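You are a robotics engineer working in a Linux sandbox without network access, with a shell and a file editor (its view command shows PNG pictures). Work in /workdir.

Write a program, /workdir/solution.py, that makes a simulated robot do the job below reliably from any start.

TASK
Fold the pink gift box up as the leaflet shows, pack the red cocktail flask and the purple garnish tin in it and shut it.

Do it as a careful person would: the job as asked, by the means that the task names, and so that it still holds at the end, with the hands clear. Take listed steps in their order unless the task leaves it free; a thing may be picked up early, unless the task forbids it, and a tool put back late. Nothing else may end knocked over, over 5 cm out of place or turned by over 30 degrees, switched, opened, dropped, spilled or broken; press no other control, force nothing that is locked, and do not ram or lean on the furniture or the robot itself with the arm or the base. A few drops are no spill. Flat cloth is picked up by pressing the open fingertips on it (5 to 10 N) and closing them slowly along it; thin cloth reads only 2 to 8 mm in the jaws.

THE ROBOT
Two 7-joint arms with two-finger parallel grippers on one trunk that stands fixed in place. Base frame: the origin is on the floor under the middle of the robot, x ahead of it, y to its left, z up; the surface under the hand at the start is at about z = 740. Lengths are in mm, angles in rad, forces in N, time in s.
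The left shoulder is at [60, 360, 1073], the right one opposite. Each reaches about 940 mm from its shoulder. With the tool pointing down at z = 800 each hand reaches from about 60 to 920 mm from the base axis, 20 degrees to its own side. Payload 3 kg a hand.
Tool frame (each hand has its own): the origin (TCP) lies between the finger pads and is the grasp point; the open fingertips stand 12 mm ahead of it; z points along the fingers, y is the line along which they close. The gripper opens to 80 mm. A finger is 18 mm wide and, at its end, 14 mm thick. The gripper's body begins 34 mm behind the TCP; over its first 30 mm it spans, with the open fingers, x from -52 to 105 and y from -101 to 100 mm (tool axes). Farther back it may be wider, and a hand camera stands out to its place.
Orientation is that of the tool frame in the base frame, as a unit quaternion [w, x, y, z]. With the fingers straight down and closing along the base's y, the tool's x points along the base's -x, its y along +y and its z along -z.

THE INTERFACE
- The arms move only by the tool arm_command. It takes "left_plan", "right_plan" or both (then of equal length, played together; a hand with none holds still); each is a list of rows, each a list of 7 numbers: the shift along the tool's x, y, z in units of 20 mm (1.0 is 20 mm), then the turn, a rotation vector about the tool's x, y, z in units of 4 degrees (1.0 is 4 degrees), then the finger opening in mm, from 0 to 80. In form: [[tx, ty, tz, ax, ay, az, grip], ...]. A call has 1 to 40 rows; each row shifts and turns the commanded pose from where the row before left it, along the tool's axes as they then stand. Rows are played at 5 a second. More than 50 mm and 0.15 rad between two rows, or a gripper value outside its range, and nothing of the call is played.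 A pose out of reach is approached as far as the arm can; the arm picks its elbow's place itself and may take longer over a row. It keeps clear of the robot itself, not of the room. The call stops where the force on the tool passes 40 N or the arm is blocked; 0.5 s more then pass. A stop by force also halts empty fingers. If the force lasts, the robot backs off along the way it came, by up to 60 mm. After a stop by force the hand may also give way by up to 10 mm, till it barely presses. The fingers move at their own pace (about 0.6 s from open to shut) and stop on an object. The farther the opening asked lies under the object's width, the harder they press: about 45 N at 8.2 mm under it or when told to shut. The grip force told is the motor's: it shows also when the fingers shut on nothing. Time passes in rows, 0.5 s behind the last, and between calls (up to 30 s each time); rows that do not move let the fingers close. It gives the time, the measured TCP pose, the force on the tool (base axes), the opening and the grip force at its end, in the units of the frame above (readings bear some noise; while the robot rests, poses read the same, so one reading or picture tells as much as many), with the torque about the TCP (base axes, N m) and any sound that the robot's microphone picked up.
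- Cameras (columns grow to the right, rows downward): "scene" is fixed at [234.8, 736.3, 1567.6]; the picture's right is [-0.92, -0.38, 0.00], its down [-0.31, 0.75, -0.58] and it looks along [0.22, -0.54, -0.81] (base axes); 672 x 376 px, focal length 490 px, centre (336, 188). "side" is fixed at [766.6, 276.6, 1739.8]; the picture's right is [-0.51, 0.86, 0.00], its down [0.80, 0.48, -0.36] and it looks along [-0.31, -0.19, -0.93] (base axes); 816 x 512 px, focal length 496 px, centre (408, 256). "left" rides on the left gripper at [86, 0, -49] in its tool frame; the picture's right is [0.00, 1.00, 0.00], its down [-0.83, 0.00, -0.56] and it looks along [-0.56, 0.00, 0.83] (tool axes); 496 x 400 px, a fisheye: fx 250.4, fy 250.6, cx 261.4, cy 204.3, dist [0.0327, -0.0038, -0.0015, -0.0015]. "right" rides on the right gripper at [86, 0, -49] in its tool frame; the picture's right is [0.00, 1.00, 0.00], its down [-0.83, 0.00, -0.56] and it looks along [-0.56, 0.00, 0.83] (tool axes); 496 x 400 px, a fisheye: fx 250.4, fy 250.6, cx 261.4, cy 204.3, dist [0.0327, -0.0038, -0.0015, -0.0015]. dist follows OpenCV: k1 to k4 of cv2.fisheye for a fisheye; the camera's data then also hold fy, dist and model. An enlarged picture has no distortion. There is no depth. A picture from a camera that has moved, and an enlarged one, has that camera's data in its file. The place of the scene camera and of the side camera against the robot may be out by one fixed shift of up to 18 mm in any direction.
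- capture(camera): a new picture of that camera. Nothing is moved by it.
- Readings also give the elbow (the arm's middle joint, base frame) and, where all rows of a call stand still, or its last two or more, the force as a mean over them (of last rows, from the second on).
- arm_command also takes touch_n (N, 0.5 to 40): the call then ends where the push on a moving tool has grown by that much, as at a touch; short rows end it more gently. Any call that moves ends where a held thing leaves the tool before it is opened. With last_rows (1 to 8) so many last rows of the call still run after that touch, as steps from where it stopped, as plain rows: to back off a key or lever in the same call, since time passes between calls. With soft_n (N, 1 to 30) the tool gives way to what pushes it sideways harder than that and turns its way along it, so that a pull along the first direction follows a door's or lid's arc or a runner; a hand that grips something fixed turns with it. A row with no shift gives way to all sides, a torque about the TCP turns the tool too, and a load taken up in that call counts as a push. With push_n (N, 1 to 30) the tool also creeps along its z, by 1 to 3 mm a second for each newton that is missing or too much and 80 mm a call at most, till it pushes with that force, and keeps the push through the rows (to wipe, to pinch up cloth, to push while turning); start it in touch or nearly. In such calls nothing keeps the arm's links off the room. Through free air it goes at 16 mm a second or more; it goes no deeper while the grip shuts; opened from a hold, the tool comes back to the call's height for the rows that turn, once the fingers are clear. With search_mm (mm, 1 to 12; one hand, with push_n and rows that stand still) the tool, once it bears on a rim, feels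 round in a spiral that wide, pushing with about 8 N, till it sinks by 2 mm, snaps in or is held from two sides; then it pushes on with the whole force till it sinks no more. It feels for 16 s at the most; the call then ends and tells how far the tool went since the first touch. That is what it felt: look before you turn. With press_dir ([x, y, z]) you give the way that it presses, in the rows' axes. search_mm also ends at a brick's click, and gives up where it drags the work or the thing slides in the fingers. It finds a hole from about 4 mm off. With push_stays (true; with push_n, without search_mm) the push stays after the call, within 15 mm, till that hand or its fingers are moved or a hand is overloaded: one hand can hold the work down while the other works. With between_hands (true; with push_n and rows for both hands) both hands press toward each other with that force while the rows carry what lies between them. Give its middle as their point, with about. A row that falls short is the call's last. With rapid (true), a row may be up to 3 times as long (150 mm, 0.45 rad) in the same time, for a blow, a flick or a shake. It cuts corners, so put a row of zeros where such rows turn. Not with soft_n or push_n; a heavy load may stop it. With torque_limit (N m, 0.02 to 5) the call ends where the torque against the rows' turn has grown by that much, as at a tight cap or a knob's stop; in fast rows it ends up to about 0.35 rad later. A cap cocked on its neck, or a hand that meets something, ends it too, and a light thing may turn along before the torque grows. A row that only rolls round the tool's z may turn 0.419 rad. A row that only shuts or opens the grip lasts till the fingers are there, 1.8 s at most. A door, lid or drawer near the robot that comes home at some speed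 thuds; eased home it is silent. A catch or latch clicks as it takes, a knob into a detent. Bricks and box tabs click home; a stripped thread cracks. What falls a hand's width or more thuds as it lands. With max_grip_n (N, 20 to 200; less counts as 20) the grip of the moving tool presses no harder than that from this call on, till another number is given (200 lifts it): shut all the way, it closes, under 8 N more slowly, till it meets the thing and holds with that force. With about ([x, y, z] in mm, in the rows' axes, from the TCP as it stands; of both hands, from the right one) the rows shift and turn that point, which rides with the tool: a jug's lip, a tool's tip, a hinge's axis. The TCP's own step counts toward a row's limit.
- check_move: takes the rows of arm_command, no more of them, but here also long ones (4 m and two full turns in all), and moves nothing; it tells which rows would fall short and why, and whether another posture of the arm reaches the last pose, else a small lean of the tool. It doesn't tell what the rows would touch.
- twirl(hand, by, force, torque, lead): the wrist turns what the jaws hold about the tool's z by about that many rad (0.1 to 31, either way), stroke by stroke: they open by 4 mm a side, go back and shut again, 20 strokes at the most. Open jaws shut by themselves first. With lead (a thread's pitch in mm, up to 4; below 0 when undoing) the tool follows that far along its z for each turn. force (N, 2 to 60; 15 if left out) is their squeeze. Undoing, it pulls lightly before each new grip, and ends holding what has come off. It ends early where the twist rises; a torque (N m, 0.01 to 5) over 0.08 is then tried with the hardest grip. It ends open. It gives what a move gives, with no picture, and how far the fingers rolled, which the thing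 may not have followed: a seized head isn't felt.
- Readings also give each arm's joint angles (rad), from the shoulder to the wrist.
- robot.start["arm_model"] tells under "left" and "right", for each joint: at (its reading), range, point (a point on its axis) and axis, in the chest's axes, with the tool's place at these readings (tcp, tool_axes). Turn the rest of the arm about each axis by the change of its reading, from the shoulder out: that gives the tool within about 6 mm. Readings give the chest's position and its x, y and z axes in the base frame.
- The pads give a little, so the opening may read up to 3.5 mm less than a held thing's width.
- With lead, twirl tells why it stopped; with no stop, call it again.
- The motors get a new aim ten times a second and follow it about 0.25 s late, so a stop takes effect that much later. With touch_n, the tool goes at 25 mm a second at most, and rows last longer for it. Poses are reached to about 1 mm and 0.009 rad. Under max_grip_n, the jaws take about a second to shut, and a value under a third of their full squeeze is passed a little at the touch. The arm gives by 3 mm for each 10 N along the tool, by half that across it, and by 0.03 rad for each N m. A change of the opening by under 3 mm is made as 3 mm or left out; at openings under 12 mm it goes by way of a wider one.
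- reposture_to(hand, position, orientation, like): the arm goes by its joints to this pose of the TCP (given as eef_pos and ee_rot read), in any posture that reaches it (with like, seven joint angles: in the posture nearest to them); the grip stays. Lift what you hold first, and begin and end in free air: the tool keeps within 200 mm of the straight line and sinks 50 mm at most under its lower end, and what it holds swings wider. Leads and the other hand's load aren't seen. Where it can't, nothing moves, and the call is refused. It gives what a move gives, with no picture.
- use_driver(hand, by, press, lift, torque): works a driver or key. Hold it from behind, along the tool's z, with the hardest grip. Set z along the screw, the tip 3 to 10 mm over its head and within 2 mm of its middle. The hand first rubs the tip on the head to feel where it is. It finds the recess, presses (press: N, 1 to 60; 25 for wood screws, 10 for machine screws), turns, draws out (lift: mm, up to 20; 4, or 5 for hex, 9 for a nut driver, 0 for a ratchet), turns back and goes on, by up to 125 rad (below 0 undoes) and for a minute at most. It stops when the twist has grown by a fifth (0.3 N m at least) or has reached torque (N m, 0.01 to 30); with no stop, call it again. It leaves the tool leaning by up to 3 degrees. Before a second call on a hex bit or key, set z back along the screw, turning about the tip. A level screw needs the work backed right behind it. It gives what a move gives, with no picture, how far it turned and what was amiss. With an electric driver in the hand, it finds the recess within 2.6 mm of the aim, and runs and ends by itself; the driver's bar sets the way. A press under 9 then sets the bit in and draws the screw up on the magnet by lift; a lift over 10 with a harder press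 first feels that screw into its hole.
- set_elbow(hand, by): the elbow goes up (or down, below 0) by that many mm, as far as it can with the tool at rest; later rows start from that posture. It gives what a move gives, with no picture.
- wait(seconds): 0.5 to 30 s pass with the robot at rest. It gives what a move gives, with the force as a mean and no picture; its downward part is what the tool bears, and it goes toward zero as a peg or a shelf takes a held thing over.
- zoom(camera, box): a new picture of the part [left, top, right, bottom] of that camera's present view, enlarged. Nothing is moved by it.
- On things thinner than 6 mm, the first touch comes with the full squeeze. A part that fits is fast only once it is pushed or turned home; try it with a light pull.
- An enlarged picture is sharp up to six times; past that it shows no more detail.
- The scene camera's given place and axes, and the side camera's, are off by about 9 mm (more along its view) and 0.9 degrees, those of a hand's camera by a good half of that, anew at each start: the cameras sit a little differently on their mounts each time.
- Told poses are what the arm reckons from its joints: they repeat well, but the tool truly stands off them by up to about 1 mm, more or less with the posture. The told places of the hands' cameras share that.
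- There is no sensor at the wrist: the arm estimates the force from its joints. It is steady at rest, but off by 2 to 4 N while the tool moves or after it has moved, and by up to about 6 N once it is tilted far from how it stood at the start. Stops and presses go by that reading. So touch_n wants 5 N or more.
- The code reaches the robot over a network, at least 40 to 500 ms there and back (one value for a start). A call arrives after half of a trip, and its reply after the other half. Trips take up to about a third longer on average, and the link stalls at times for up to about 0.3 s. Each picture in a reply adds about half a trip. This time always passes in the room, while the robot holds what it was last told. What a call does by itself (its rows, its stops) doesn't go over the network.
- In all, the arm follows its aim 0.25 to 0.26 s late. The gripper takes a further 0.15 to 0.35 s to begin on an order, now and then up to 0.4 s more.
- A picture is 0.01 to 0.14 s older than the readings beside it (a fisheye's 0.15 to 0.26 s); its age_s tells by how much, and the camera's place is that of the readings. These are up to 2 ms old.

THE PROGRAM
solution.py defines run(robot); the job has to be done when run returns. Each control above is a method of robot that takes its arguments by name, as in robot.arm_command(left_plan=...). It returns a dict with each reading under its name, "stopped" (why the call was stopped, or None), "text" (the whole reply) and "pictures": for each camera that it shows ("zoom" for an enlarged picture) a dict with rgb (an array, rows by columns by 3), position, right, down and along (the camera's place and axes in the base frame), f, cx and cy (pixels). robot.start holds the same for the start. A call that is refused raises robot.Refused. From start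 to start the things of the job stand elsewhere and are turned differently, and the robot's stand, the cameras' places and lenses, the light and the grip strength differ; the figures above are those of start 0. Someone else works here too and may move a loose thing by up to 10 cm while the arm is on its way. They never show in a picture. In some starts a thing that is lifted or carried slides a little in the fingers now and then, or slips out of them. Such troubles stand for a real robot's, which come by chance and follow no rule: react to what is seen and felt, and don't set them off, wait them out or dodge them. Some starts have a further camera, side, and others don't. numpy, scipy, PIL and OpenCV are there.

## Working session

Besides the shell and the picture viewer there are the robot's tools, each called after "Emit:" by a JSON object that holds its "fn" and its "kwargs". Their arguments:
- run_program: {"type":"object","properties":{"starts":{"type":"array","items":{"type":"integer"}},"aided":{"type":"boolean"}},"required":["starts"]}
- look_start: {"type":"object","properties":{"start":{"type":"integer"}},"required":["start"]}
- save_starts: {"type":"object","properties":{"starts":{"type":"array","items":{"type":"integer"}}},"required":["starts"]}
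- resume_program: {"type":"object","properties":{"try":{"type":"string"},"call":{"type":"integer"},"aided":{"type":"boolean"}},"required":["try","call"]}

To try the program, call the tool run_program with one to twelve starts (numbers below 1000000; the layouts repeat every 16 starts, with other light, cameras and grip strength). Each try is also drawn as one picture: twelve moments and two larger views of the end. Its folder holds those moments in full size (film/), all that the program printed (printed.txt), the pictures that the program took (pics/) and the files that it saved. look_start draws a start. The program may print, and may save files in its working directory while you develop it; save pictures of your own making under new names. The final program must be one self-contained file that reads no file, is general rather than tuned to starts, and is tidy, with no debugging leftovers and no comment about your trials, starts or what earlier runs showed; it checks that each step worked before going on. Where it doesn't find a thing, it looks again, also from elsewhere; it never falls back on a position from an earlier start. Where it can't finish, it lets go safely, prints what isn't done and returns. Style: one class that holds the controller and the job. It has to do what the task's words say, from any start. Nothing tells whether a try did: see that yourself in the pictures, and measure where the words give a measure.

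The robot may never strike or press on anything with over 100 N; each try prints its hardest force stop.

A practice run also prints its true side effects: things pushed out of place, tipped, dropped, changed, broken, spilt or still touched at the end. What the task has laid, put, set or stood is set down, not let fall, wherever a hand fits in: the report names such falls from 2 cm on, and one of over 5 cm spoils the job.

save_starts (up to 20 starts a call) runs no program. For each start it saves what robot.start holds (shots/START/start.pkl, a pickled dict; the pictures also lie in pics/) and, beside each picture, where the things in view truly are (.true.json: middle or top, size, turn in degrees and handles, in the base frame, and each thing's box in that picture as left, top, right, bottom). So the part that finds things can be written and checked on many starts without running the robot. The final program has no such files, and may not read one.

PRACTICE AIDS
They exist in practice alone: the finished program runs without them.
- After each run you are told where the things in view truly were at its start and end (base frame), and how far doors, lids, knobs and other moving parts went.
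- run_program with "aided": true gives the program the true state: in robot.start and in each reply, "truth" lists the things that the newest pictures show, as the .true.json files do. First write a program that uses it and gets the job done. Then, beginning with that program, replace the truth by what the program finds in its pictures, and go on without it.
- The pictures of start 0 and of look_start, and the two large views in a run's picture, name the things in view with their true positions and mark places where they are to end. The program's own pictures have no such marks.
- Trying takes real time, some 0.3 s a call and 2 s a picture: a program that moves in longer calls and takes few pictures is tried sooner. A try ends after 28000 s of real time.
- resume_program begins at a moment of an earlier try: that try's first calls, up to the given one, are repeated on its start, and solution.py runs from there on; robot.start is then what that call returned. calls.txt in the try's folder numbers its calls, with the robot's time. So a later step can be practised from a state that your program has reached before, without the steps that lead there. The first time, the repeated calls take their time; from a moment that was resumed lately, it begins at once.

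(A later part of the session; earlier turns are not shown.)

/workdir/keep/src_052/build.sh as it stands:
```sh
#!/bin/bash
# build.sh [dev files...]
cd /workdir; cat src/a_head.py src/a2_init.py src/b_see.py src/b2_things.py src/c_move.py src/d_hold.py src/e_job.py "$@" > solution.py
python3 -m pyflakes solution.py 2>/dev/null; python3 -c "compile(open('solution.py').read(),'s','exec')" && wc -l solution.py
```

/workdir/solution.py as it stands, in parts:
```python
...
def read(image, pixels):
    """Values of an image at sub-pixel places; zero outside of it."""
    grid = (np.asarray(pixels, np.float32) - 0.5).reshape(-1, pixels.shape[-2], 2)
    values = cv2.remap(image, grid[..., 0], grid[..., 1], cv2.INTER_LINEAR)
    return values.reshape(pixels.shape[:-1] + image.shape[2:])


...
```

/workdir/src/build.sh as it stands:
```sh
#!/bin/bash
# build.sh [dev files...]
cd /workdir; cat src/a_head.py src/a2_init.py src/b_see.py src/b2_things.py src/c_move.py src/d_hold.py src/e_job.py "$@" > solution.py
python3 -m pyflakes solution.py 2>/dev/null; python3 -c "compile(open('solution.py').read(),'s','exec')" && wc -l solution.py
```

```bash
cd /workdir && sed -n 1230,1656p solution.py
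```

```text
        self.state.update(back=90.0, lid=69.0)

    def tuck_flap(self):
        """Lower the lid further while one finger steers its flap in behind the front wall."""
        def tip_at(u, z):
            return self.tool((u, 0, z), 0, 25, spot=(-PAD_HALF, 0, TIP))

        def on_flap(angle, radius, gap=0.0):
            crease = np.array([-END_U, WALL + CREASE_Z]) + LID * unit(20)
            return tip_at(*(crease + radius * unit(20 - angle) + (CARD_HALF + gap) * unit(110 - angle)))
        self.observe('left', 'lid')
        if not 60 < self.state['lid'] < 80:
            raise RuntimeError('the lid has not come down')
        self.aim['left'] = self.pose('left')
        self.move('left', [(*on_flap(25, 34, 22), 0), on_flap(40, 34, 4)], step=15)
        self.move('left', [on_flap(*pose) for pose in ((60, 36), (75, 35), (95, 34), (113, 33))], step=5, rest=1)
        unloaded = self.force('right')[2]
        for slope, u, z in ((16, 61, 72), (12, 64, 68), (9, 69, 66)):
            self.play({'right': [self.on_lid(slope, -82.9, slope + 7.5)], 'left': [tip_at(u, z)]},
                      step=4, turn=0.03, rest=1)
        self.move('left', [self.tool((100, 0, 80), 0, 25), self.tool((160, 0, 120), 0, 25)], step=12)
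        return self.force('right')[2] - unloaded < 12

    def shut_lid(self):
        """Shut the lid and hold it down until the card has settled."""
        ajar = self.lid_slope() < 14
        if ajar:
            self.travel('right', self.on_lid(20, -88, 27.5))
        else:
            self.lower_lid()
        if ajar or self.tuck_flap():
            self.move('right', [self.on_lid(a, -82.9, a + 7.5) for a in (9, 5, 2, 0.5)], step=3, turn=0.02, rest=1)
            self.dwell(8)
        place, axes = self.aim['right']
        self.move('right', [(place + self.axes @ shift, axes) for shift in ((-5, 0, 10), (-20, 0, 100))], step=8)
        self.state.update(back=89.0, lid=91.0, flap=88.0)
        self.look('right', 'back', 'lid')
    # ------------------------------------------------------------ the flask and the tin

    @staticmethod
    def footprint(name, middle, heading):
        """Points that cover the flask or the tin as seen from above."""
        width, length = THINGS[name]
        grid = np.stack(np.meshgrid(np.linspace(-0.5, 0.5, 11) * length, np.linspace(-0.5, 0.5, 7) * width), -1)
        points = grid.reshape(-1, 2)
        if name == 'flask':
            points = np.vstack([points, [length / 2 + CAP / 2, 0], [length / 2 + CAP, 0]])
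        else:
            points = points * np.minimum(1, width / 2 / (np.linalg.norm(points, axis=1, keepdims=True) + 1e-9))
        return middle + points @ rot(UP, heading)[:2, :2].T

    def room(self, name, points):
        """How far points are from the other thing."""
        others = [self.footprint(other, *found) for other, found in self.things.items() if other != name]
        return cdist(points, np.vstack(others)).min()

    @staticmethod
    def hand_meets(place, axes, box):
        """Whether an open hand would meet points of the box as it comes down to this pose."""
        x, y, z = ((box - place) @ axes).T
        inward = np.array([*(SHOULDER['right'] - place[:2]), 0]) @ axes[:, :2]
        joint = 88 * inward / np.linalg.norm(inward)
        wrist = (np.hypot(x - joint[0], y - joint[1]) < 58) & (z < -150)
        body = (np.abs(x) < 40) & (np.abs(y) < 106) & (z < -30)
        camera = (x > -58) & (x < 110) & (np.abs(y) < 45) & (z < -30)
        fingers = (np.abs(x) < 12) & (np.abs(y) < 56) & (z < TIP)
        return np.any(wrist | body | camera | fingers)

    def hand_fits(self, name, place, axes, box):
        """Whether there is room for an open hand at this pose beside the box and the other thing."""
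        tips = [(place + axes @ [0, sign * 45, TIP])[:2] for sign in (1, -1)]
        return not self.hand_meets(place, axes, box) and self.room(name, tips) > 10

    def grips(self, hand, name, middle, heading, box, lean=0, height=HIGH_GRIP):
        """The poses in which a hand fits round a thing that lies there, the handiest first."""
        away = (middle - SHOULDER[hand]) / np.linalg.norm(middle - SHOULDER[hand])
        headings = (heading, heading + 180) if name == 'flask' else range(0, 360, 15)
        liked, slant = away if lean else unit(200), unit(lean)[1]
        for camera in sorted(headings, key=lambda h: -unit(h) @ liked):
            axes = rot(UP, camera) @ rot((0, 1, 0), -lean) @ upright(0)
            place = [*(middle + 6 * slant * unit(camera)), TABLE + height + PAD_HALF * slant] - axes[:, 2] * TIP
            if (not lean or unit(camera) @ away > 0.5) and self.hand_fits(name, place, axes, box):
                yield place, axes

    def inside(self, name, middle, heading):
        """Whether a thing that lies there is within the walls of the box."""
        local = (self.footprint(name, middle, heading) - self.at(0, 0, 0)[:2]) @ self.axes[:2, :2]
        return bool(np.all(np.abs(local) < 80))

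    def at_station(self, folds):
        """The outline of the box as it will stand where it is folded."""
        return self.outline({**self.state, **dict(zip(POSE, [*self.station, 90])), **folds})

    def leeway(self, name, middle, heading):
        """How far a thing that lies there is from the card at its station; 0 where the box is to slide."""
        points, card = self.footprint(name, middle, heading), self.at_station({})
        hull = cv2.convexHull(card[card[:, 2] < TABLE + 45, :2].astype(np.float32))
        beside = -max(cv2.pointPolygonTest(hull, point, True) for point in points.tolist())
        if beside <= 0:
            return beside
        poses = np.linspace([self.state[key] for key in POSE], [*self.station, 180 - 90 * self.facing], 10)[1:]
        swept = np.vstack([self.outline({**self.state, **dict(zip(POSE, pose))}) for pose in poses])
        return beside if cdist(points, swept[swept[:, 2] < TABLE + 45, :2]).min() > 6 else 0

    def handy(self, name, middle, heading):
        """Whether the right hand will be able to take a thing from there while the lid stands open."""
        return (np.linalg.norm(middle - SHOULDER['right']) < REACH
                and any(self.grips('right', name, middle, heading, self.at_station(OPEN_BOX) + [10, -10, 0])))

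    def grasp(self, hand, name, leans=(0,), height=HIGH_GRIP):
        """A pose in which a hand reaches a thing with its fingertips at this height, or None."""
        for lean in leans:
            poses = self.grips(hand, name, *self.things[name], self.outline(self.state), lean, height)
            for place, axes in islice(poses, 4):
                beyond = place + [*(place[:2] - SHOULDER[hand]) / 200, 0]
                if self.feasible((hand, next(self.routes(hand, (beyond, axes), 76)))):
                    return place, axes
        return None

    def pick(self, hand, name, leans=(0,), height=HIGH_GRIP):
        """Take a thing up off the table, looking again on the way down; gives the pose it was taken in."""
        for _ in range(4):
            pose = self.grasp(hand, name, leans, height)
            if pose is None:
                raise RuntimeError(f'the {name} is out of reach')
            self.travel(hand, (pose[0] + UP * 100, pose[1]), 76)
            if self.find(name, hand) > 12:
                continue
            place, axes = self.grasp(hand, name, leans, height) or pose
            if Rotation.from_matrix(axes.T @ pose[1]).magnitude() > 0.6:
                continue
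            self.move(hand, [(place + UP * 100, axes), (place + UP * 30, axes)], step=25, rest=2)
            if self.find(name, hand) > 8 or self.aim[hand][0][2] > place[2] + 50:
                continue
            self.move(hand, [(place, axes)], step=5, touch_n=12)
            if abs(self.grip(hand, 40) - THINGS[name][0]) > 5:
                self.let_go(hand, 76)
                raise RuntimeError(f'the fingers missed the {name}')
            self.move(hand, [(place + UP * 15, axes)], step=8)
            return place, axes
        raise RuntimeError(f'the {name} does not stay in one place')

    def haul(self, hand, name, goal, corners=()):
        """Carry the held thing to a pose by the lowest free way: straight, or by the last of these corners."""
        def free(place, axes):
            under = (np.linalg.norm(box[:, :2] - place[:2], axis=1) < SWEEP[name]) & (box[:, 2] > place[2] - 22)
            return not under.any() and not self.hand_meets(place, axes, box)
        box = self.outline(self.state) + UP * 12
        start, axes = self.aim[hand]
        turn = self.heading(hand, goal[1]) - self.heading(hand, axes)
        for height, count in product(range(45, 250, 20), range(len(corners) + 1)):
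            stops = [[*stop[:2], TABLE + TIP + height] for stop in (start, *corners[len(corners) - count:], goal[0])]
            line = np.vstack([np.linspace(a, b, 8, endpoint=False) for a, b in zip(stops, stops[1:])] + stops[-1:])
            way = [(place, rot(UP, turn * ramp(k, 0, 8)) @ axes) for k, place in enumerate(line)]
            if all(free(*pose) for pose in way) and self.feasible((hand, way + [goal])):
                return self.move(hand, way + [goal], rest=2)
        return self.travel(hand, goal, self.opening[hand])

    def put(self, hand, pose, opening):
        """Lower the held thing until it stands, and let it go."""
        place, axes = pose
        self.move(hand, [(np.array([*place[:2], self.aim[hand][0][2]]), axes)])
        try:
            self.move(hand, [(place + UP * 4, axes)], step=5, touch_n=10)
        except RuntimeError:
            if self.aim[hand][0][2] > place[2] + 12:
                raise
        else:
            self.move(hand, [(place - UP * 0.5, axes)], step=1.5, rest=1)
        self.grip(hand, opening)
        self.rise(hand, 70)

    def lay_down(self, hand, name, place, axes):
        """Carry the held thing to a pose on the table and leave it there."""
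        self.haul(hand, name, (place + UP * 15, axes))
        self.put(hand, (place, axes), 76)

    def bring(self, hand, name, source, deliver):
        """Deliver the held thing; if that fails with the thing still in hand, put it back."""
        try:
            deliver()
        except RuntimeError:
            if self.opening[hand] < THINGS[name][0] and self.width(hand) > 44:
                self.lay_down(hand, name, *source)
            raise

    def free_spots(self, hand, name):
        """Places on the bare table where a thing is out of the way, and its turn there; the best first."""
        middle, heading = self.things[name]
        wood = np.max([self.plan_view(view, 'wood') for view in next(self.overviews())], 0)
        bare = cv2.erode((wood > 0.5).astype(np.uint8), np.ones((5, 5), np.uint8))
        own, corner = self.footprint(name, middle, heading), np.array([self.edge, self.table_end])
        reach = max(REACH, np.linalg.norm(middle - SHOULDER[hand]))
        spots = [np.array([x, y]) for x in np.arange(corner[0], 900, 10) for y in np.arange(corner[1], 200, 10)]
        spots = sorted((spot for spot in spots if np.linalg.norm(spot - SHOULDER[hand]) < reach),
                       key=lambda spot: np.linalg.norm(spot - middle))

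        def suits(spot):
            points = self.footprint(name, spot, heading + turn)
            if np.linalg.norm(spot - SHOULDER['right']) > REACH - 2 * spare or np.any(points < corner + 12 + spare):
                return False
            rows, columns = ((points - np.array(AREA)[:, 0]) / CELL).round().astype(int).T
            return (np.all((bare[rows, columns] > 0) | (cdist(points, own).min(1) < 35))
                    and self.room(name, points) > 20 + spare
                    and self.leeway(name, spot, heading + turn) > LEEWAY + 3 + spare
                    and (not handy or self.handy(name, spot, heading + turn)))
        demands = (True,) if self.leeway(name, middle, heading) > LEEWAY else (True, False)
        for handy, spare, turn in product(demands, (16, 8, 0), (0, 45, -45, 90) if name == 'flask' else (0,)):
            yield from ((spot, turn) for spot in islice(filter(suits, spots), 1))

    def set_aside(self, name):
        """Move a thing over the table to a better place, if there is one."""
        def moved(pose):
            place, axes = self.swung(pose, np.array([*self.things[name][0], 0]), UP, turn)
            return place + [*(spot - self.things[name][0]), 0], axes
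        self.park()
        hand, pose = next(((hand, pose) for hand in HANDS[::-1] if (pose := self.grasp(hand, name, LEANS, LOW_GRIP))),
                          (None, None))
        if pose is None:
            if name == 'flask':     # the tin may leave no room for the fingers
                self.set_aside('tin')
            raise RuntimeError(f'the {name} is out of reach')
        for spot, turn in self.free_spots(hand, name):
            goal = moved(pose)
            if (self.hand_fits(name, *goal, self.outline(self.state))
                    and self.feasible((hand, next(self.routes(hand, goal, 76))))):
                source = self.pick(hand, name, LEANS, LOW_GRIP)
                self.bring(hand, name, source, lambda: self.lay_down(hand, name, *moved(source)))
                self.rise(hand, 30)
                self.find(name, hand)
                self.park('left')
                return

    def slot(self, name, sign):
        """Where a thing goes in the box, and the hand's azimuth; sign tells which end the cap is at."""
        if name == 'flask':
            return (20, -sign * CAP / 2), 90
        grid = [(u, v) for u in range(-40, 41, 10) for v in range(-40, 41, 10)]
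        for spot in sorted(grid, key=lambda p: np.hypot(p[0] + 40, p[1])):
            middle = self.at(*spot, 0)[:2]
            flask = self.footprint('flask', *self.things['flask'])
            for azimuth in (15, 90):
                across = unit(azimuth + 90) * (59 + PAD_THICK) / 2
                tips = np.array([spot + across, spot - across])
                clear = cdist([self.at(*tip, 0)[:2] for tip in tips], flask).min() > 12
                if clear and np.abs(tips).max() < 62 and cdist([middle], flask).min() > 29:
                    return spot, azimuth
        raise RuntimeError('there is no room for the tin in the box')

    def pack(self, name):
        """Lay a thing in the open box."""
        self.release()
        if self.tries:
            self.find(name)
        if self.inside(name, *self.things[name]):
            return
        if not self.grasp('right', name):
            self.square_up(shift=110)
            self.set_aside(name)
        self.square_up()
        self.look('left')
        source = self.pick('right', name)
        spot, azimuth = self.slot(name, np.sign(unit(self.things[name][1]) @ source[1][:2, 0]))

        def deliver():
            round_lid = [self.at(u, -82 - SWEEP[name], 0) for u in (-330, -130)]
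            self.haul('right', name, self.tool((*spot, 85), azimuth), round_lid)
            if self.observe('left') > 25:
                raise RuntimeError('the box has been moved')
            self.put('right', self.tool((*spot, 11.5), azimuth), 59)
        self.bring('right', name, source, deliver)
        self.move('right', [(*self.tool((*spot, 130), azimuth), 80)], rest=2)
        self.find(name)

    # ------------------------------------------------------------ the job

    def calibration_views(self):
        """Pictures of the flat blank by both hands, from several heights and sides."""
        over = {}
        for hand, u in zip(HANDS, sorted((60 * self.facing, -230 * self.facing), reverse=True)):
            out = self.at(u, 0, 0)[:2] - [30, 0] - SHOULDER[hand]
            over[hand] = np.array([*(SHOULDER[hand] + out * min(1, 730 / np.linalg.norm(out))), TABLE])
        for heading, height in ((180, 230), (255, 150), (180, 100), (105, 150)):
            self.play({hand: [(over[hand] + UP * height, upright(heading), 80.0)] for hand in HANDS}, rest=2)
            yield from (self.capture(hand) for hand in HANDS)

    def survey(self):
        """Find the blank and the table, and learn from the blank how the cameras sit on the hands."""
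        self.state.update(dict.fromkeys(MOUNT, 0.0))
        loose = {'x': 20.0, 'y': 20.0, 'yaw': 5.0, **MOUNT}
        for wide in self.overviews():
            rough = self.search_table(wide, self.state)
            if self.refine(wide, rough, loose, (20, 14, 9, 5, 3))[3] > 0.7:
                break
        else:
            raise RuntimeError('the blank is not to be seen')
        self.state = rough
        views = list(self.calibration_views())
        state = self.refine(views, rough, loose, (20, 14, 9, 5, 3, 3))[0]
        if any(self.refine([view], state, {'x': 0.1}, (3,))[3] < 0.75 for view in views):
            raise RuntimeError('the pictures of the blank do not agree')
        self.state = state
        self.edge, self.table_end = self.find_table(wide + views[:4])
        self.things = {name: found for name in THINGS if (found := self.find_thing(wide + views[:4], name))}

    def choose_station(self):
        """Choose where to fold the box: by the table's edge, in reach and, if it can be, clear of the things."""
        x = self.edge + 91
        farthest = min(np.sqrt(REACH ** 2 - (x + 45) ** 2) - 285, np.sqrt(REACH ** 2 - (x - 50) ** 2) - 390)
        roomy = 0.3 * x + 15        # farther left, the left forearm would be in the right hand's way
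        places = [np.array([x, min(y, farthest)]) for y in roomy + np.arange(0, 31, 10)]
        for self.station in places + places[:1]:
            if not self.awkward():
                break

    def hindering(self):
        """The things that are in the way, the worst first."""
        leeway = {name: self.leeway(name, *self.things[name]) for name in THINGS}
        return sorted((name for name in THINGS if leeway[name] < LEEWAY), key=leeway.get)

    def awkward(self):
        """The things that are in the way, and then those that could not be packed from where they lie."""
        return list(dict.fromkeys(self.hindering() + [n for n in THINGS if not self.handy(n, *self.things[n])]))

    def make_room(self):
        """Look where the things lie now, and move those that lie awkwardly."""
        self.release()
        self.park()
        for name in THINGS:
            self.find(name)
        for name in self.awkward():
            self.set_aside(name)
        if self.hindering():
            raise RuntimeError(f'the {self.hindering()[0]} is still in the way')

    def stand_clear(self):
        """Take both hands off the work, the holding one last."""
        for hand in sorted(HANDS, key=lambda name: name == self.holder):
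            try:
                if hand == self.holder:
                    self.release()
                elif self.aim[hand][0][2] < TABLE + 120 or self.opening[hand] == 0:
                    self.let_go(hand, back=20)
            except RuntimeError as trouble:
                print(f'The {hand} hand does not come free: {trouble}')
        self.park()

    def step(self, what, action, done=None, panels=()):
        """Do something until the pictures show that it is done; after trouble, start from a fresh look."""
        for self.tries in range(4):
            try:
                if done is None or not done():
                    action()
                if done is None or done():
                    return
                print(f'{what}: not done yet')
            except RuntimeError as trouble:
                print(f'{what}: {trouble}')
                self.stand_clear()
                if self.station is not None:
                    self.find_box(self.side(1), *panels)
        raise RuntimeError(f'could not {what}')

    def fold_step(self, what, action, least, *panels):
        """A step that is done once these panels stand at that angle or more."""
        self.step(what, action, lambda: all(self.state[name] >= least for name in panels), panels)

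    def prepare(self):
        self.step('survey the table', self.survey)
        for name in set(THINGS) - set(self.things):
            self.find(name)
        self.choose_station()
        if self.awkward():
            self.step('make room', self.make_room)

    def fold_sides(self):
        self.fold_step('raise the near side', self.raise_near_side, 32, self.side(1))
        self.fold_step('raise the far side', self.raise_far_side, 32, self.side(-1))
        self.fold_step('set the sides upright', self.set_sides, 66, self.side(1), self.side(-1))
        self.step('turn the blank round', self.turn_round, lambda: self.facing > 0)

    def fold_ears(self):
        for su, kind in ((1, 'front ear'), (-1, 'back ear')):
            for sv in (-1, 1):
                name = part(kind, sv)
                self.fold_step(f'fold in a {kind}', lambda: self.fold_ear(name, su, sv), 66, name)

    def fold_front(self):
        self.fold_step('raise the front wall', self.raise_front, 30, 'front')
        self.step('lock the front wall', self.roll_front, lambda: self.clicks and self.state['front'] > 80, STRIP)

    def fold_back(self):
        self.step('make room', self.make_room)
        for sv in (1, -1, 1):
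            self.fold_step('crease a wing', lambda: self.crease_wing(sv), 85, part('wing', sv))
        self.fold_step('crease the flap', self.crease_flap, 35, 'flap')
        self.step('raise the back wall', self.raise_back, lambda: self.state['back'] > 32, ('back', 'lid', 'flap'))

    def pack_things(self):
        for name in THINGS:
            self.step(f'pack the {name}', lambda: self.pack(name), lambda: self.inside(name, *self.things[name]))

    def shut_box(self):
        self.step('shut the lid', self.shut_lid, lambda: self.lid_slope() < 5 and abs(self.state['back'] - 90) < 9,
                  ('back', 'lid', 'flap'))

    def run(self):
        """Go through the stages; whatever happens, end with the hands clear."""
        stages = [('finding the things', self.prepare), ('the sides', self.fold_sides),
                  ('the ears', self.fold_ears), ('the front wall', self.fold_front),
                  ('the back wall and the lid', self.fold_back), ('packing', self.pack_things),
                  ('shutting the box', self.shut_box)]
        try:
            while stages:
                stages[0][1]()
                stages.pop(0)
            print('The box is folded, packed and shut.')
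        except (RuntimeError, ValueError, IndexError, cv2.error) as trouble:
            print(f'Stopped: {trouble}. Not done: {", ".join(what for what, _ in stages)}.')
        try:
            self.stand_clear()
        except RuntimeError as trouble:
            print(f'The hands stay where they are: {trouble}')


def run(robot):
    GiftBoxJob(robot).run()
```

```bash
cd /workdir && tail -c 200 src/d_hold.py; echo ----; head -c 200 src/e_job.py; python3 - <<'E'
s=open('/workdir/src/e_job.py').read()
if not s.startswith('\n'):
    open('/workdir/src/e_job.py','w').write('\n'+s)
E
src/build.sh; awk 'length>120' solution.py | wc -l; grep -n -B2 "# -----------" solution.py | grep -v "^--" | cut -c1-100; cp solution.py keep/solution_063.py
```

```text
ove('right', [(place + self.axes @ shift, axes) for shift in ((-5, 0, 10), (-20, 0, 100))], step=8)
        self.state.update(back=89.0, lid=91.0, flap=88.0)
        self.look('right', 'back', 'lid')
----
    # ------------------------------------------------------------ the flask and the tin

    @staticmethod
    def footprint(name, middle, heading):
        """Points that cover the flask or the tin 1657 solution.py
0
177-            cv2.fillPoly(self.panel_map, [np.rint(panel[3] + MAP_ORIGIN - 0.5).astype(np.int32)]
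178-
179:    # ------------------------------------------------------------ pictures
239-        return read(view[key], self.project(view, np.stack([x, y, np.full_like(x, TABLE + height
240-
241:    # ------------------------------------------------------------ box model
425-        return max(trials, key=lambda trial: self.agreement(views, trial))
426-
427:    # ------------------------------------------------------------ table, flask and tin
472-        return found
473-
474:    # ------------------------------------------------------------ arms
649-                self.home.setdefault(hand, np.array(self.reading[hand + '_joint angles']))
650-
651:    # ------------------------------------------------------------ poses at the box
697-        return centre + turn @ (pose[0] - centre), turn @ pose[1]
698-
699:    # ------------------------------------------------------------ looking
775-        return moved
776-
777:    # ------------------------------------------------------------ holding and moving the box
888-        self.look('left', self.side(1), self.side(-1))
889-
890:    # ------------------------------------------------------------ folding
1174-        self.look('right', 'back', 'flap')
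1175-
1176:    # ------------------------------------------------------------ shutting
1266-        self.look('right', 'back', 'lid')
1267-
1268:    # ------------------------------------------------------------ the flask and the tin
1503-        self.find(name)
1504-
1505:    # ------------------------------------------------------------ the job
```

Emit:
{"fn": "run_program", "kwargs": {"starts": [72,73,74,75,76,77,78,79,80,81,82,83]}}

```text
start 72: the program ran to its end; ended at 878 s after 552 calls; force stops 0; side effects: none; picture: runs/063_start72/film.png
truly, at the start (base frame, mm): pink gift box middle [571.0, 160.0, 741.0], turned -150.0 degrees; red cocktail flask middle [535.0, -191.0, 749.0], turned -138.0 degrees; pink gift box inside top [572.0, 158.0, 743.0], turned -150.0 degrees; purple garnish tin middle [853.0, -189.0, 748.0], turned 52.0 degrees; pink gift box left front ear middle [606.0, 305.0, 741.0], turned to -0.0 degrees (shut 90.0, open 0.0); pink gift box left side middle [660.0, 212.0, 741.0], turned to -0.0 degrees (shut 90.0, open 0.0); pink gift box front wall middle [516.0, 253.0, 741.0], turned to -0.0 degrees (shut 90.0, open 0.0); pink gift box wall top middle [501.0, 279.0, 741.0], turned to -0.0 degrees (shut 90.0, open 0.0); leaflet middle [824.0, 422.0, 873.0], turned -82.0 degrees; pink gift box inner wall middle [486.0, 305.0, 741.0], turned to -0.0 degrees (shut 90.0, open 0.0); pink gift box left back ear middle [714.0, 119.0, 741.0], turned to 0.0 degrees (shut 90.0, open 0.0); pink gift box right lid wing middle [599.0, -72.0, 741.0], turned to 0.0 degrees (shut 90.0, open 0.0); pink gift box back wall middle [625.0, 66.0, 741.0], turned to -0.0 degrees (shut 90.0, open 0.0); pink gift box right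 front ear middle [428.0, 201.0, 741.0], turned to -0.0 degrees (shut 90.0, open 0.0); pink gift box right side middle [482.0, 108.0, 741.0], turned to -0.0 degrees (shut 90.0, open 0.0); pink gift box lid flap middle [727.0, -107.0, 741.0], turned to 0.0 degrees (shut 90.0, open 0.0)
truly, at the end (base frame, mm): pink gift box middle [509.0, 178.0, 741.0], turned 178.0 degrees; red cocktail flask middle [508.0, 198.0, 752.0], turned -95.0 degrees; pink gift box inside top [509.0, 176.0, 743.0], turned 178.0 degrees; purple garnish tin middle [507.0, 137.0, 751.0], turned -41.0 degrees; pink gift box wall top middle [512.0, 256.0, 795.0], turned to 89.3 degrees (shut 90.0, open 0.0); pink gift box right front ear middle [465.0, 258.0, 768.0], turned to 89.6 degrees (shut 90.0, open 0.0); pink gift box front wall middle [513.0, 260.0, 768.0], turned to 89.5 degrees (shut 90.0, open 0.0); pink gift box lid flap middle [512.0, 248.0, 777.0], turned to 88.6 degrees (shut 90.0, open 0.0); pink gift box inner wall middle [512.0, 253.0, 768.0], turned to 89.9 degrees (shut 90.0, open 0.0); pink gift box left front ear middle [560.0, 254.0, 768.0], turned to 89.6 degrees (shut 90.0, open 0.0); pink gift box right back ear middle [459.0, 101.0, 768.0], turned to 89.5 degrees (shut 90.0, open 0.0); pink gift box back wall middle [506.0, 95.0, 768.0], turned to 87.5 degrees (shut 90.0, open 0.0); red oak chip tin middle [495.0, 770.0, 763.0], turned -90.0 degrees; pink gift box left back ear middle [554.0, 98.0, 768.0], turned to 89.4 degrees (shut 90.0, open 0.0); pink gift box lid middle [509.0, 171.0, 797.0], turned to 90.9 degrees (shut 90.0, open 0.0); pink gift box right lid wing middle [437.0, 177.0, 776.0], turned to 90.0 degrees (shut 90.0, open 0.0)
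truly, parts that move: pink gift box left front ear turns from 90 (shut) to 0 (open) degrees: -0 at the start, -0 to 140.5 on the way, 89.6 at the end; pink gift box left side turns from 90 (shut) to 0 (open) degrees: -0 at the start, -0 to 132.8 on the way, 89.1 at the end; pink gift box front wall turns from 90 (shut) to 0 (open) degrees: -0 at the start, -1.2 to 90.6 on the way, 89.5 at the end; pink gift box wall top turns from 90 (shut) to 0 (open) degrees: -0 at the start, -0.2 to 96.8 on the way, 89.3 at the end; pink gift box inner wall turns from 90 (shut) to 0 (open) degrees: -0 at the start, -0.1 to 108.5 on the way, 89.9 at the end; pink gift box left back ear turns from 90 (shut) to 0 (open) degrees: 0 at the start, -0.1 to 139.4 on the way, 89.4 at the end; pink gift box right lid wing turns from 90 (shut) to 0 (open) degrees: 0 at the start, -0.3 to 150.8 on the way, 90 at the end; pink gift box back wall turns from 90 (shut) to 0 (open) degrees: -0 at the start, -0.6 to 90.4 on the way, 87.5 at the end
The box is folded, packed and shut.

start 73: the program ran to its end; ended at 895 s after 448 calls; force stops 0; side effects: none; picture: runs/063_start73/film.png
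truly, at the start (base frame, mm): pink gift box middle [596.0, 134.0, 741.0], turned 168.0 degrees; red cocktail flask middle [683.0, -238.0, 749.0], turned 111.0 degrees; pink gift box inside top [596.0, 132.0, 743.0], turned 168.0 degrees; purple garnish tin middle [574.0, -295.0, 748.0], turned -170.0 degrees; pink gift box front wall middle [619.0, 240.0, 741.0], turned to -0.0 degrees (shut 90.0, open 0.0); pink gift box wall top middle [625.0, 269.0, 741.0], turned to -0.0 degrees (shut 90.0, open 0.0); pink gift box inner wall middle [632.0, 298.0, 741.0], turned to -0.0 degrees (shut 90.0, open 0.0); pink gift box left front ear middle [719.0, 217.0, 741.0], turned to -0.0 degrees (shut 90.0, open 0.0); pink gift box right front ear middle [518.0, 261.0, 741.0], turned to -0.0 degrees (shut 90.0, open 0.0); pink gift box left side middle [697.0, 112.0, 741.0], turned to -0.0 degrees (shut 90.0, open 0.0); pink gift box right side middle [495.0, 156.0, 741.0], turned to -0.0 degrees (shut 90.0, open 0.0); leaflet middle [880.0, 310.0, 873.0], turned -88.0 degrees; pink gift box lid flap middle [530.0, -168.0, 741.0], turned to 0.0 degrees (shut 90.0, open 0.0); pink gift box back wall middle [573.0, 28.0, 741.0], turned to -0.0 degrees (shut 90.0, open 0.0); pink gift box left back ear middle [674.0, 7.0, 741.0], turned to 0.0 degrees (shut 90.0, open 0.0); pink gift box right back ear middle [472.0, 51.0, 741.0], turned to 0.0 degrees (shut 90.0, open 0.0)
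truly, at the end (base frame, mm): pink gift box middle [547.0, 194.0, 741.0], turned 180.0 degrees; red cocktail flask middle [543.0, 215.0, 752.0], turned 89.0 degrees; pink gift box inside top [547.0, 192.0, 743.0], turned 180.0 degrees; purple garnish tin middle [545.0, 155.0, 751.0], turned 98.0 degrees; red oak chip tin middle [545.0, 670.0, 763.0], turned -90.0 degrees; pink gift box wall top middle [548.0, 273.0, 795.0], turned to 89.5 degrees (shut 90.0, open 0.0); pink gift box right front ear middle [500.0, 273.0, 768.0], turned to 89.6 degrees (shut 90.0, open 0.0); pink gift box front wall middle [548.0, 276.0, 768.0], turned to 89.5 degrees (shut 90.0, open 0.0); pink gift box inner wall middle [547.0, 269.0, 768.0], turned to 89.7 degrees (shut 90.0, open 0.0); pink gift box lid flap middle [547.0, 264.0, 772.0], turned to 87.2 degrees (shut 90.0, open 0.0); pink gift box left front ear middle [595.0, 272.0, 768.0], turned to 89.6 degrees (shut 90.0, open 0.0); blue almond dish middle [650.0, 665.0, 754.0], turned -90.0 degrees; pink gift box right back ear middle [499.0, 116.0, 768.0], turned to 89.5 degrees (shut 90.0, open 0.0); pink gift box back wall middle [546.0, 111.0, 768.0], turned to 87.6 degrees (shut 90.0, open 0.0); pink gift box right lid wing middle [475.0, 191.0, 774.0], turned to 89.7 degrees (shut 90.0, open 0.0); pink gift box right side middle [470.0, 195.0, 768.0], turned to 89.9 degrees (shut 90.0, open 0.0)
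truly, parts that move: pink gift box front wall turns from 90 (shut) to 0 (open) degrees: -0 at the start, -1.7 to 90.5 on the way, 89.5 at the end; pink gift box wall top turns from 90 (shut) to 0 (open) degrees: -0 at the start, -0.4 to 96.9 on the way, 89.5 at the end; pink gift box inner wall turns from 90 (shut) to 0 (open) degrees: -0 at the start, -0.2 to 106.6 on the way, 89.7 at the end; pink gift box left front ear turns from 90 (shut) to 0 (open) degrees: -0 at the start, -0 to 141.1 on the way, 89.6 at the end; pink gift box right front ear turns from 90 (shut) to 0 (open) degrees: -0 at the start, -0 to 138.8 on the way, 89.6 at the end; pink gift box left side turns from 90 (shut) to 0 (open) degrees: -0 at the start, -0 to 133.8 on the way, 89.3 at the end; pink gift box right side turns from 90 (shut) to 0 (open) degrees: -0 at the start, -0 to 126.6 on the way, 89.9 at the end; pink gift box lid flap turns from 90 (shut) to 0 (open) degrees: 0 at the start, -8.2 to 116.8 on the way, 87.2 at the end
The box is folded, packed and shut.

start 74: the program ran to its end; ended at 809 s after 480 calls; force stops 0; side effects: none; picture: runs/063_start74/film.png
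truly, at the start (base frame, mm): pink gift box middle [651.0, 149.0, 741.0], turned -165.0 degrees; red cocktail flask middle [637.0, -246.0, 749.0], turned -106.0 degrees; pink gift box inside top [651.0, 147.0, 743.0], turned -165.0 degrees; purple garnish tin middle [806.0, -267.0, 748.0], turned 112.0 degrees; pink gift box right side middle [551.0, 122.0, 741.0], turned to -0.0 degrees (shut 90.0, open 0.0); pink gift box right front ear middle [524.0, 226.0, 741.0], turned to -0.0 degrees (shut 90.0, open 0.0); pink gift box right back ear middle [579.0, 18.0, 741.0], turned to 0.0 degrees (shut 90.0, open 0.0); pink gift box front wall middle [623.0, 253.0, 741.0], turned to -0.0 degrees (shut 90.0, open 0.0); pink gift box wall top middle [615.0, 282.0, 741.0], turned to -0.0 degrees (shut 90.0, open 0.0); pink gift box inner wall middle [607.0, 311.0, 741.0], turned to -0.0 degrees (shut 90.0, open 0.0); pink gift box back wall middle [679.0, 44.0, 741.0], turned to -0.0 degrees (shut 90.0, open 0.0); pink gift box right lid wing middle [617.0, -82.0, 741.0], turned to 0.0 degrees (shut 90.0, open 0.0); pink gift box left side middle [751.0, 176.0, 741.0], turned to -0.0 degrees (shut 90.0, open 0.0); pink gift box left front ear middle [723.0, 279.0, 741.0], turned to -0.0 degrees (shut 90.0, open 0.0); pink gift box lid middle [706.0, -55.0, 741.0], turned to 0.0 degrees (shut 90.0, open 0.0); pink gift box left back ear middle [778.0, 72.0, 741.0], turned to 0.0 degrees (shut 90.0, open 0.0)
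truly, at the end (base frame, mm): pink gift box middle [544.0, 191.0, 741.0], turned -177.0 degrees; red cocktail flask middle [540.0, 211.0, 752.0], turned -86.0 degrees; purple garnish tin middle [546.0, 150.0, 751.0], turned 22.0 degrees; pink gift box wall top middle [539.0, 269.0, 795.0], turned to 88.8 degrees (shut 90.0, open 0.0); pink gift box right front ear middle [492.0, 266.0, 768.0], turned to 89.6 degrees (shut 90.0, open 0.0); red oak chip tin middle [545.0, 720.0, 763.0], turned -90.0 degrees; pink gift box front wall middle [539.0, 272.0, 768.0], turned to 89.5 degrees (shut 90.0, open 0.0); pink gift box lid flap middle [540.0, 261.0, 774.0], turned to 88.0 degrees (shut 90.0, open 0.0); pink gift box inner wall middle [540.0, 265.0, 768.0], turned to 90.4 degrees (shut 90.0, open 0.0); pink gift box left front ear middle [587.0, 271.0, 768.0], turned to 89.6 degrees (shut 90.0, open 0.0); pink gift box right back ear middle [500.0, 110.0, 768.0], turned to 89.5 degrees (shut 90.0, open 0.0); pink gift box back wall middle [548.0, 108.0, 768.0], turned to 87.7 degrees (shut 90.0, open 0.0); blue almond dish middle [650.0, 715.0, 754.0], turned -90.0 degrees; pink gift box lid middle [544.0, 184.0, 795.0], turned to 91.6 degrees (shut 90.0, open 0.0); pink gift box right lid wing middle [471.0, 183.0, 775.0], turned to 88.0 degrees (shut 90.0, open 0.0); pink gift box right side middle [467.0, 187.0, 768.0], turned to 89.8 degrees (shut 90.0, open 0.0)
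truly, parts that move: pink gift box right side turns from 90 (shut) to 0 (open) degrees: -0 at the start, -0 to 126.5 on the way, 89.8 at the end; pink gift box right front ear turns from 90 (shut) to 0 (open) degrees: -0 at the start, -0 to 141.2 on the way, 89.6 at the end; pink gift box right back ear turns from 90 (shut) to 0 (open) degrees: 0 at the start, 0 to 142.1 on the way, 89.5 at the end; pink gift box front wall turns from 90 (shut) to 0 (open) degrees: -0 at the start, -0.8 to 90.6 on the way, 89.5 at the end; pink gift box wall top turns from 90 (shut) to 0 (open) degrees: -0 at the start, -0.1 to 98 on the way, 88.8 at the end; pink gift box inner wall turns from 90 (shut) to 0 (open) degrees: -0 at the start, -0 to 100.5 on the way, 90.4 at the end; pink gift box back wall turns from 90 (shut) to 0 (open) degrees: -0 at the start, -0.2 to 90.5 on the way, 87.7 at the end; pink gift box right lid wing turns from 90 (shut) to 0 (open) degrees: 0 at the start, -0.2 to 147.5 on the way, 88 at the end
The box is folded, packed and shut.

start 75: the program ran to its end; ended at 827 s after 489 calls; force stops 0; side effects: none; picture: runs/063_start75/film.png
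truly, at the start (base frame, mm): pink gift box middle [550.0, 108.0, 741.0], turned -167.0 degrees; red cocktail flask middle [515.0, -356.0, 749.0], turned -43.0 degrees; pink gift box inside top [551.0, 107.0, 743.0], turned -167.0 degrees; purple garnish tin middle [734.0, -229.0, 748.0], turned 35.0 degrees; pink gift box left side middle [651.0, 132.0, 741.0], turned to -0.0 degrees (shut 90.0, open 0.0); pink gift box left back ear middle [675.0, 27.0, 741.0], turned to 0.0 degrees (shut 90.0, open 0.0); pink gift box lid flap middle [621.0, -193.0, 741.0], turned to 0.0 degrees (shut 90.0, open 0.0); pink gift box left front ear middle [626.0, 237.0, 741.0], turned to -0.0 degrees (shut 90.0, open 0.0); leaflet middle [845.0, 341.0, 873.0], turned -90.0 degrees; pink gift box back wall middle [575.0, 3.0, 741.0], turned to -0.0 degrees (shut 90.0, open 0.0); pink gift box front wall middle [525.0, 214.0, 741.0], turned to -0.0 degrees (shut 90.0, open 0.0); pink gift box right lid wing middle [510.0, -122.0, 741.0], turned to 0.0 degrees (shut 90.0, open 0.0); pink gift box lid middle [599.0, -97.0, 741.0], turned to 0.0 degrees (shut 90.0, open 0.0); pink gift box wall top middle [519.0, 243.0, 741.0], turned to -0.0 degrees (shut 90.0, open 0.0); pink gift box left lid wing middle [690.0, -79.0, 741.0], turned to 0.0 degrees (shut 90.0, open 0.0); pink gift box inner wall middle [512.0, 272.0, 741.0], turned to -0.0 degrees (shut 90.0, open 0.0)
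truly, at the end (base frame, mm): pink gift box middle [502.0, 186.0, 741.0], turned 180.0 degrees; red cocktail flask middle [498.0, 206.0, 752.0], turned -88.0 degrees; pink gift box inside top [502.0, 184.0, 743.0], turned 180.0 degrees; purple garnish tin middle [502.0, 146.0, 751.0], turned -56.0 degrees; red oak chip tin middle [495.0, 620.0, 763.0], turned -90.0 degrees; blue almond dish middle [600.0, 615.0, 754.0], turned -90.0 degrees; pink gift box wall top middle [502.0, 265.0, 795.0], turned to 88.7 degrees (shut 90.0, open 0.0); oak smoker top middle [492.0, 713.0, 759.0], turned -90.0 degrees; pink gift box right front ear middle [455.0, 265.0, 768.0], turned to 89.6 degrees (shut 90.0, open 0.0); pink gift box front wall middle [502.0, 268.0, 768.0], turned to 89.5 degrees (shut 90.0, open 0.0); pink gift box inner wall middle [502.0, 261.0, 768.0], turned to 90.5 degrees (shut 90.0, open 0.0); pink gift box lid flap middle [502.0, 257.0, 771.0], turned to 87.4 degrees (shut 90.0, open 0.0); small whisky glass middle [600.0, 697.0, 780.0], turned -90.0 degrees; pink gift box left front ear middle [549.0, 265.0, 768.0], turned to 89.6 degrees (shut 90.0, open 0.0); pink gift box right back ear middle [455.0, 108.0, 768.0], turned to 89.5 degrees (shut 90.0, open 0.0); pink gift box back wall middle [502.0, 104.0, 768.0], turned to 88.0 degrees (shut 90.0, open 0.0)
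truly, parts that move: pink gift box left side turns from 90 (shut) to 0 (open) degrees: -0 at the start, -0 to 133.5 on the way, 89.3 at the end; pink gift box left back ear turns from 90 (shut) to 0 (open) degrees: 0 at the start, -0.2 to 139.9 on the way, 89.5 at the end; pink gift box lid flap turns from 90 (shut) to 0 (open) degrees: 0 at the start, -8.4 to 116.8 on the way, 87.4 at the end; pink gift box left front ear turns from 90 (shut) to 0 (open) degrees: -0 at the start, -0 to 140.1 on the way, 89.6 at the end; pink gift box back wall turns from 90 (shut) to 0 (open) degrees: -0 at the start, -0.2 to 90.5 on the way, 88 at the end; pink gift box front wall turns from 90 (shut) to 0 (open) degrees: -0 at the start, -1.8 to 90.5 on the way, 89.5 at the end; pink gift box right lid wing turns from 90 (shut) to 0 (open) degrees: 0 at the start, -0.2 to 150.9 on the way, 90.1 at the end; pink gift box lid turns from 90 (shut) to 0 (open) degrees: 0 at the start, -0.3 to 92.4 on the way, 92.4 at the end
The box is folded, packed and shut.

start 76: the program ran to its end; ended at 828 s after 483 calls; force stops 0; side effects: none; picture: runs/063_start76/film.png
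truly, at the start (base frame, mm): pink gift box middle [540.0, 20.0, 741.0], turned -161.0 degrees; red cocktail flask middle [736.0, -340.0, 749.0], turned 154.0 degrees; pink gift box inside top [541.0, 18.0, 743.0], turned -161.0 degrees; purple garnish tin middle [437.0, -267.0, 748.0], turned 166.0 degrees; pink gift box right front ear middle [408.0, 87.0, 741.0], turned to -0.0 degrees (shut 90.0, open 0.0); pink gift box right side middle [443.0, -14.0, 741.0], turned to -0.0 degrees (shut 90.0, open 0.0); pink gift box right lid wing middle [524.0, -213.0, 741.0], turned to 0.0 degrees (shut 90.0, open 0.0); pink gift box front wall middle [505.0, 122.0, 741.0], turned to -0.0 degrees (shut 90.0, open 0.0); pink gift box wall top middle [495.0, 150.0, 741.0], turned to -0.0 degrees (shut 90.0, open 0.0); pink gift box inner wall middle [485.0, 178.0, 741.0], turned to -0.0 degrees (shut 90.0, open 0.0); pink gift box right back ear middle [479.0, -115.0, 741.0], turned to 0.0 degrees (shut 90.0, open 0.0); pink gift box lid flap middle [643.0, -272.0, 741.0], turned to 0.0 degrees (shut 90.0, open 0.0); pink gift box lid middle [610.0, -179.0, 741.0], turned to 0.0 degrees (shut 90.0, open 0.0); pink gift box back wall middle [576.0, -82.0, 741.0], turned to -0.0 degrees (shut 90.0, open 0.0); pink gift box left front ear middle [602.0, 156.0, 741.0], turned to -0.0 degrees (shut 90.0, open 0.0); pink gift box left side middle [638.0, 54.0, 741.0], turned to -0.0 degrees (shut 90.0, open 0.0)
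truly, at the end (base frame, mm): pink gift box middle [453.0, 169.0, 741.0], turned 178.0 degrees; red cocktail flask middle [451.0, 189.0, 752.0], turned 88.0 degrees; pink gift box inside top [453.0, 167.0, 743.0], turned 178.0 degrees; purple garnish tin middle [450.0, 129.0, 751.0], turned 69.0 degrees; red oak chip tin middle [445.0, 620.0, 763.0], turned -90.0 degrees; blue almond dish middle [550.0, 615.0, 754.0], turned -90.0 degrees; small whisky glass middle [550.0, 697.0, 780.0], turned -90.0 degrees; pink gift box wall top middle [455.0, 247.0, 795.0], turned to 89.8 degrees (shut 90.0, open 0.0); pink gift box front wall middle [455.0, 251.0, 768.0], turned to 89.5 degrees (shut 90.0, open 0.0); pink gift box lid flap middle [455.0, 239.0, 774.0], turned to 87.8 degrees (shut 90.0, open 0.0); pink gift box right front ear middle [408.0, 249.0, 768.0], turned to 89.6 degrees (shut 90.0, open 0.0); pink gift box back wall middle [451.0, 86.0, 768.0], turned to 87.6 degrees (shut 90.0, open 0.0); pink gift box inner wall middle [455.0, 244.0, 768.0], turned to 89.4 degrees (shut 90.0, open 0.0); pink gift box left front ear middle [503.0, 246.0, 768.0], turned to 89.6 degrees (shut 90.0, open 0.0); pink gift box right back ear middle [404.0, 92.0, 768.0], turned to 89.5 degrees (shut 90.0, open 0.0); pink gift box left back ear middle [498.0, 89.0, 768.0], turned to 89.4 degrees (shut 90.0, open 0.0)
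truly, parts that move: pink gift box right front ear turns from 90 (shut) to 0 (open) degrees: -0 at the start, -0 to 139.8 on the way, 89.6 at the end; pink gift box right side turns from 90 (shut) to 0 (open) degrees: -0 at the start, -0 to 126.6 on the way, 90.1 at the end; pink gift box right lid wing turns from 90 (shut) to 0 (open) degrees: 0 at the start, -0.2 to 149 on the way, 88.8 at the end; pink gift box front wall turns from 90 (shut) to 0 (open) degrees: -0 at the start, -2 to 90.6 on the way, 89.5 at the end; pink gift box wall top turns from 90 (shut) to 0 (open) degrees: -0 at the start, -0.6 to 96.9 on the way, 89.8 at the end; pink gift box inner wall turns from 90 (shut) to 0 (open) degrees: -0 at the start, -0.4 to 100.2 on the way, 89.4 at the end; pink gift box right back ear turns from 90 (shut) to 0 (open) degrees: 0 at the start, 0 to 143.1 on the way, 89.5 at the end; pink gift box lid flap turns from 90 (shut) to 0 (open) degrees: 0 at the start, -8.5 to 113.1 on the way, 87.8 at the end
The box is folded, packed and shut.

start 77: the program ran to its end; ended at 912 s after 522 calls; force stops 0; side effects: none; picture: runs/063_start77/film.png
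truly, at the start (base frame, mm): pink gift box middle [521.0, 226.0, 741.0], turned 153.0 degrees; red cocktail flask middle [493.0, -211.0, 749.0], turned -21.0 degrees; pink gift box inside top [520.0, 224.0, 743.0], turned 153.0 degrees; purple garnish tin middle [743.0, -183.0, 748.0], turned -46.0 degrees; pink gift box right side middle [429.0, 272.0, 741.0], turned to -0.0 degrees (shut 90.0, open 0.0); pink gift box right back ear middle [381.0, 176.0, 741.0], turned to 0.0 degrees (shut 90.0, open 0.0); pink gift box back wall middle [473.0, 129.0, 741.0], turned to -0.0 degrees (shut 90.0, open 0.0); pink gift box lid flap middle [383.0, -51.0, 741.0], turned to 0.0 degrees (shut 90.0, open 0.0); pink gift box right front ear middle [477.0, 368.0, 741.0], turned to -0.0 degrees (shut 90.0, open 0.0); pink gift box front wall middle [570.0, 323.0, 741.0], turned to -0.0 degrees (shut 90.0, open 0.0); pink gift box left lid wing middle [508.0, -8.0, 741.0], turned to 0.0 degrees (shut 90.0, open 0.0); pink gift box left side middle [614.0, 180.0, 741.0], turned to -0.0 degrees (shut 90.0, open 0.0); pink gift box wall top middle [583.0, 349.0, 741.0], turned to -0.0 degrees (shut 90.0, open 0.0); pink gift box left back ear middle [565.0, 83.0, 741.0], turned to 0.0 degrees (shut 90.0, open 0.0); pink gift box inner wall middle [596.0, 376.0, 741.0], turned to -0.0 degrees (shut 90.0, open 0.0); pink gift box left front ear middle [661.0, 276.0, 741.0], turned to -0.0 degrees (shut 90.0, open 0.0)
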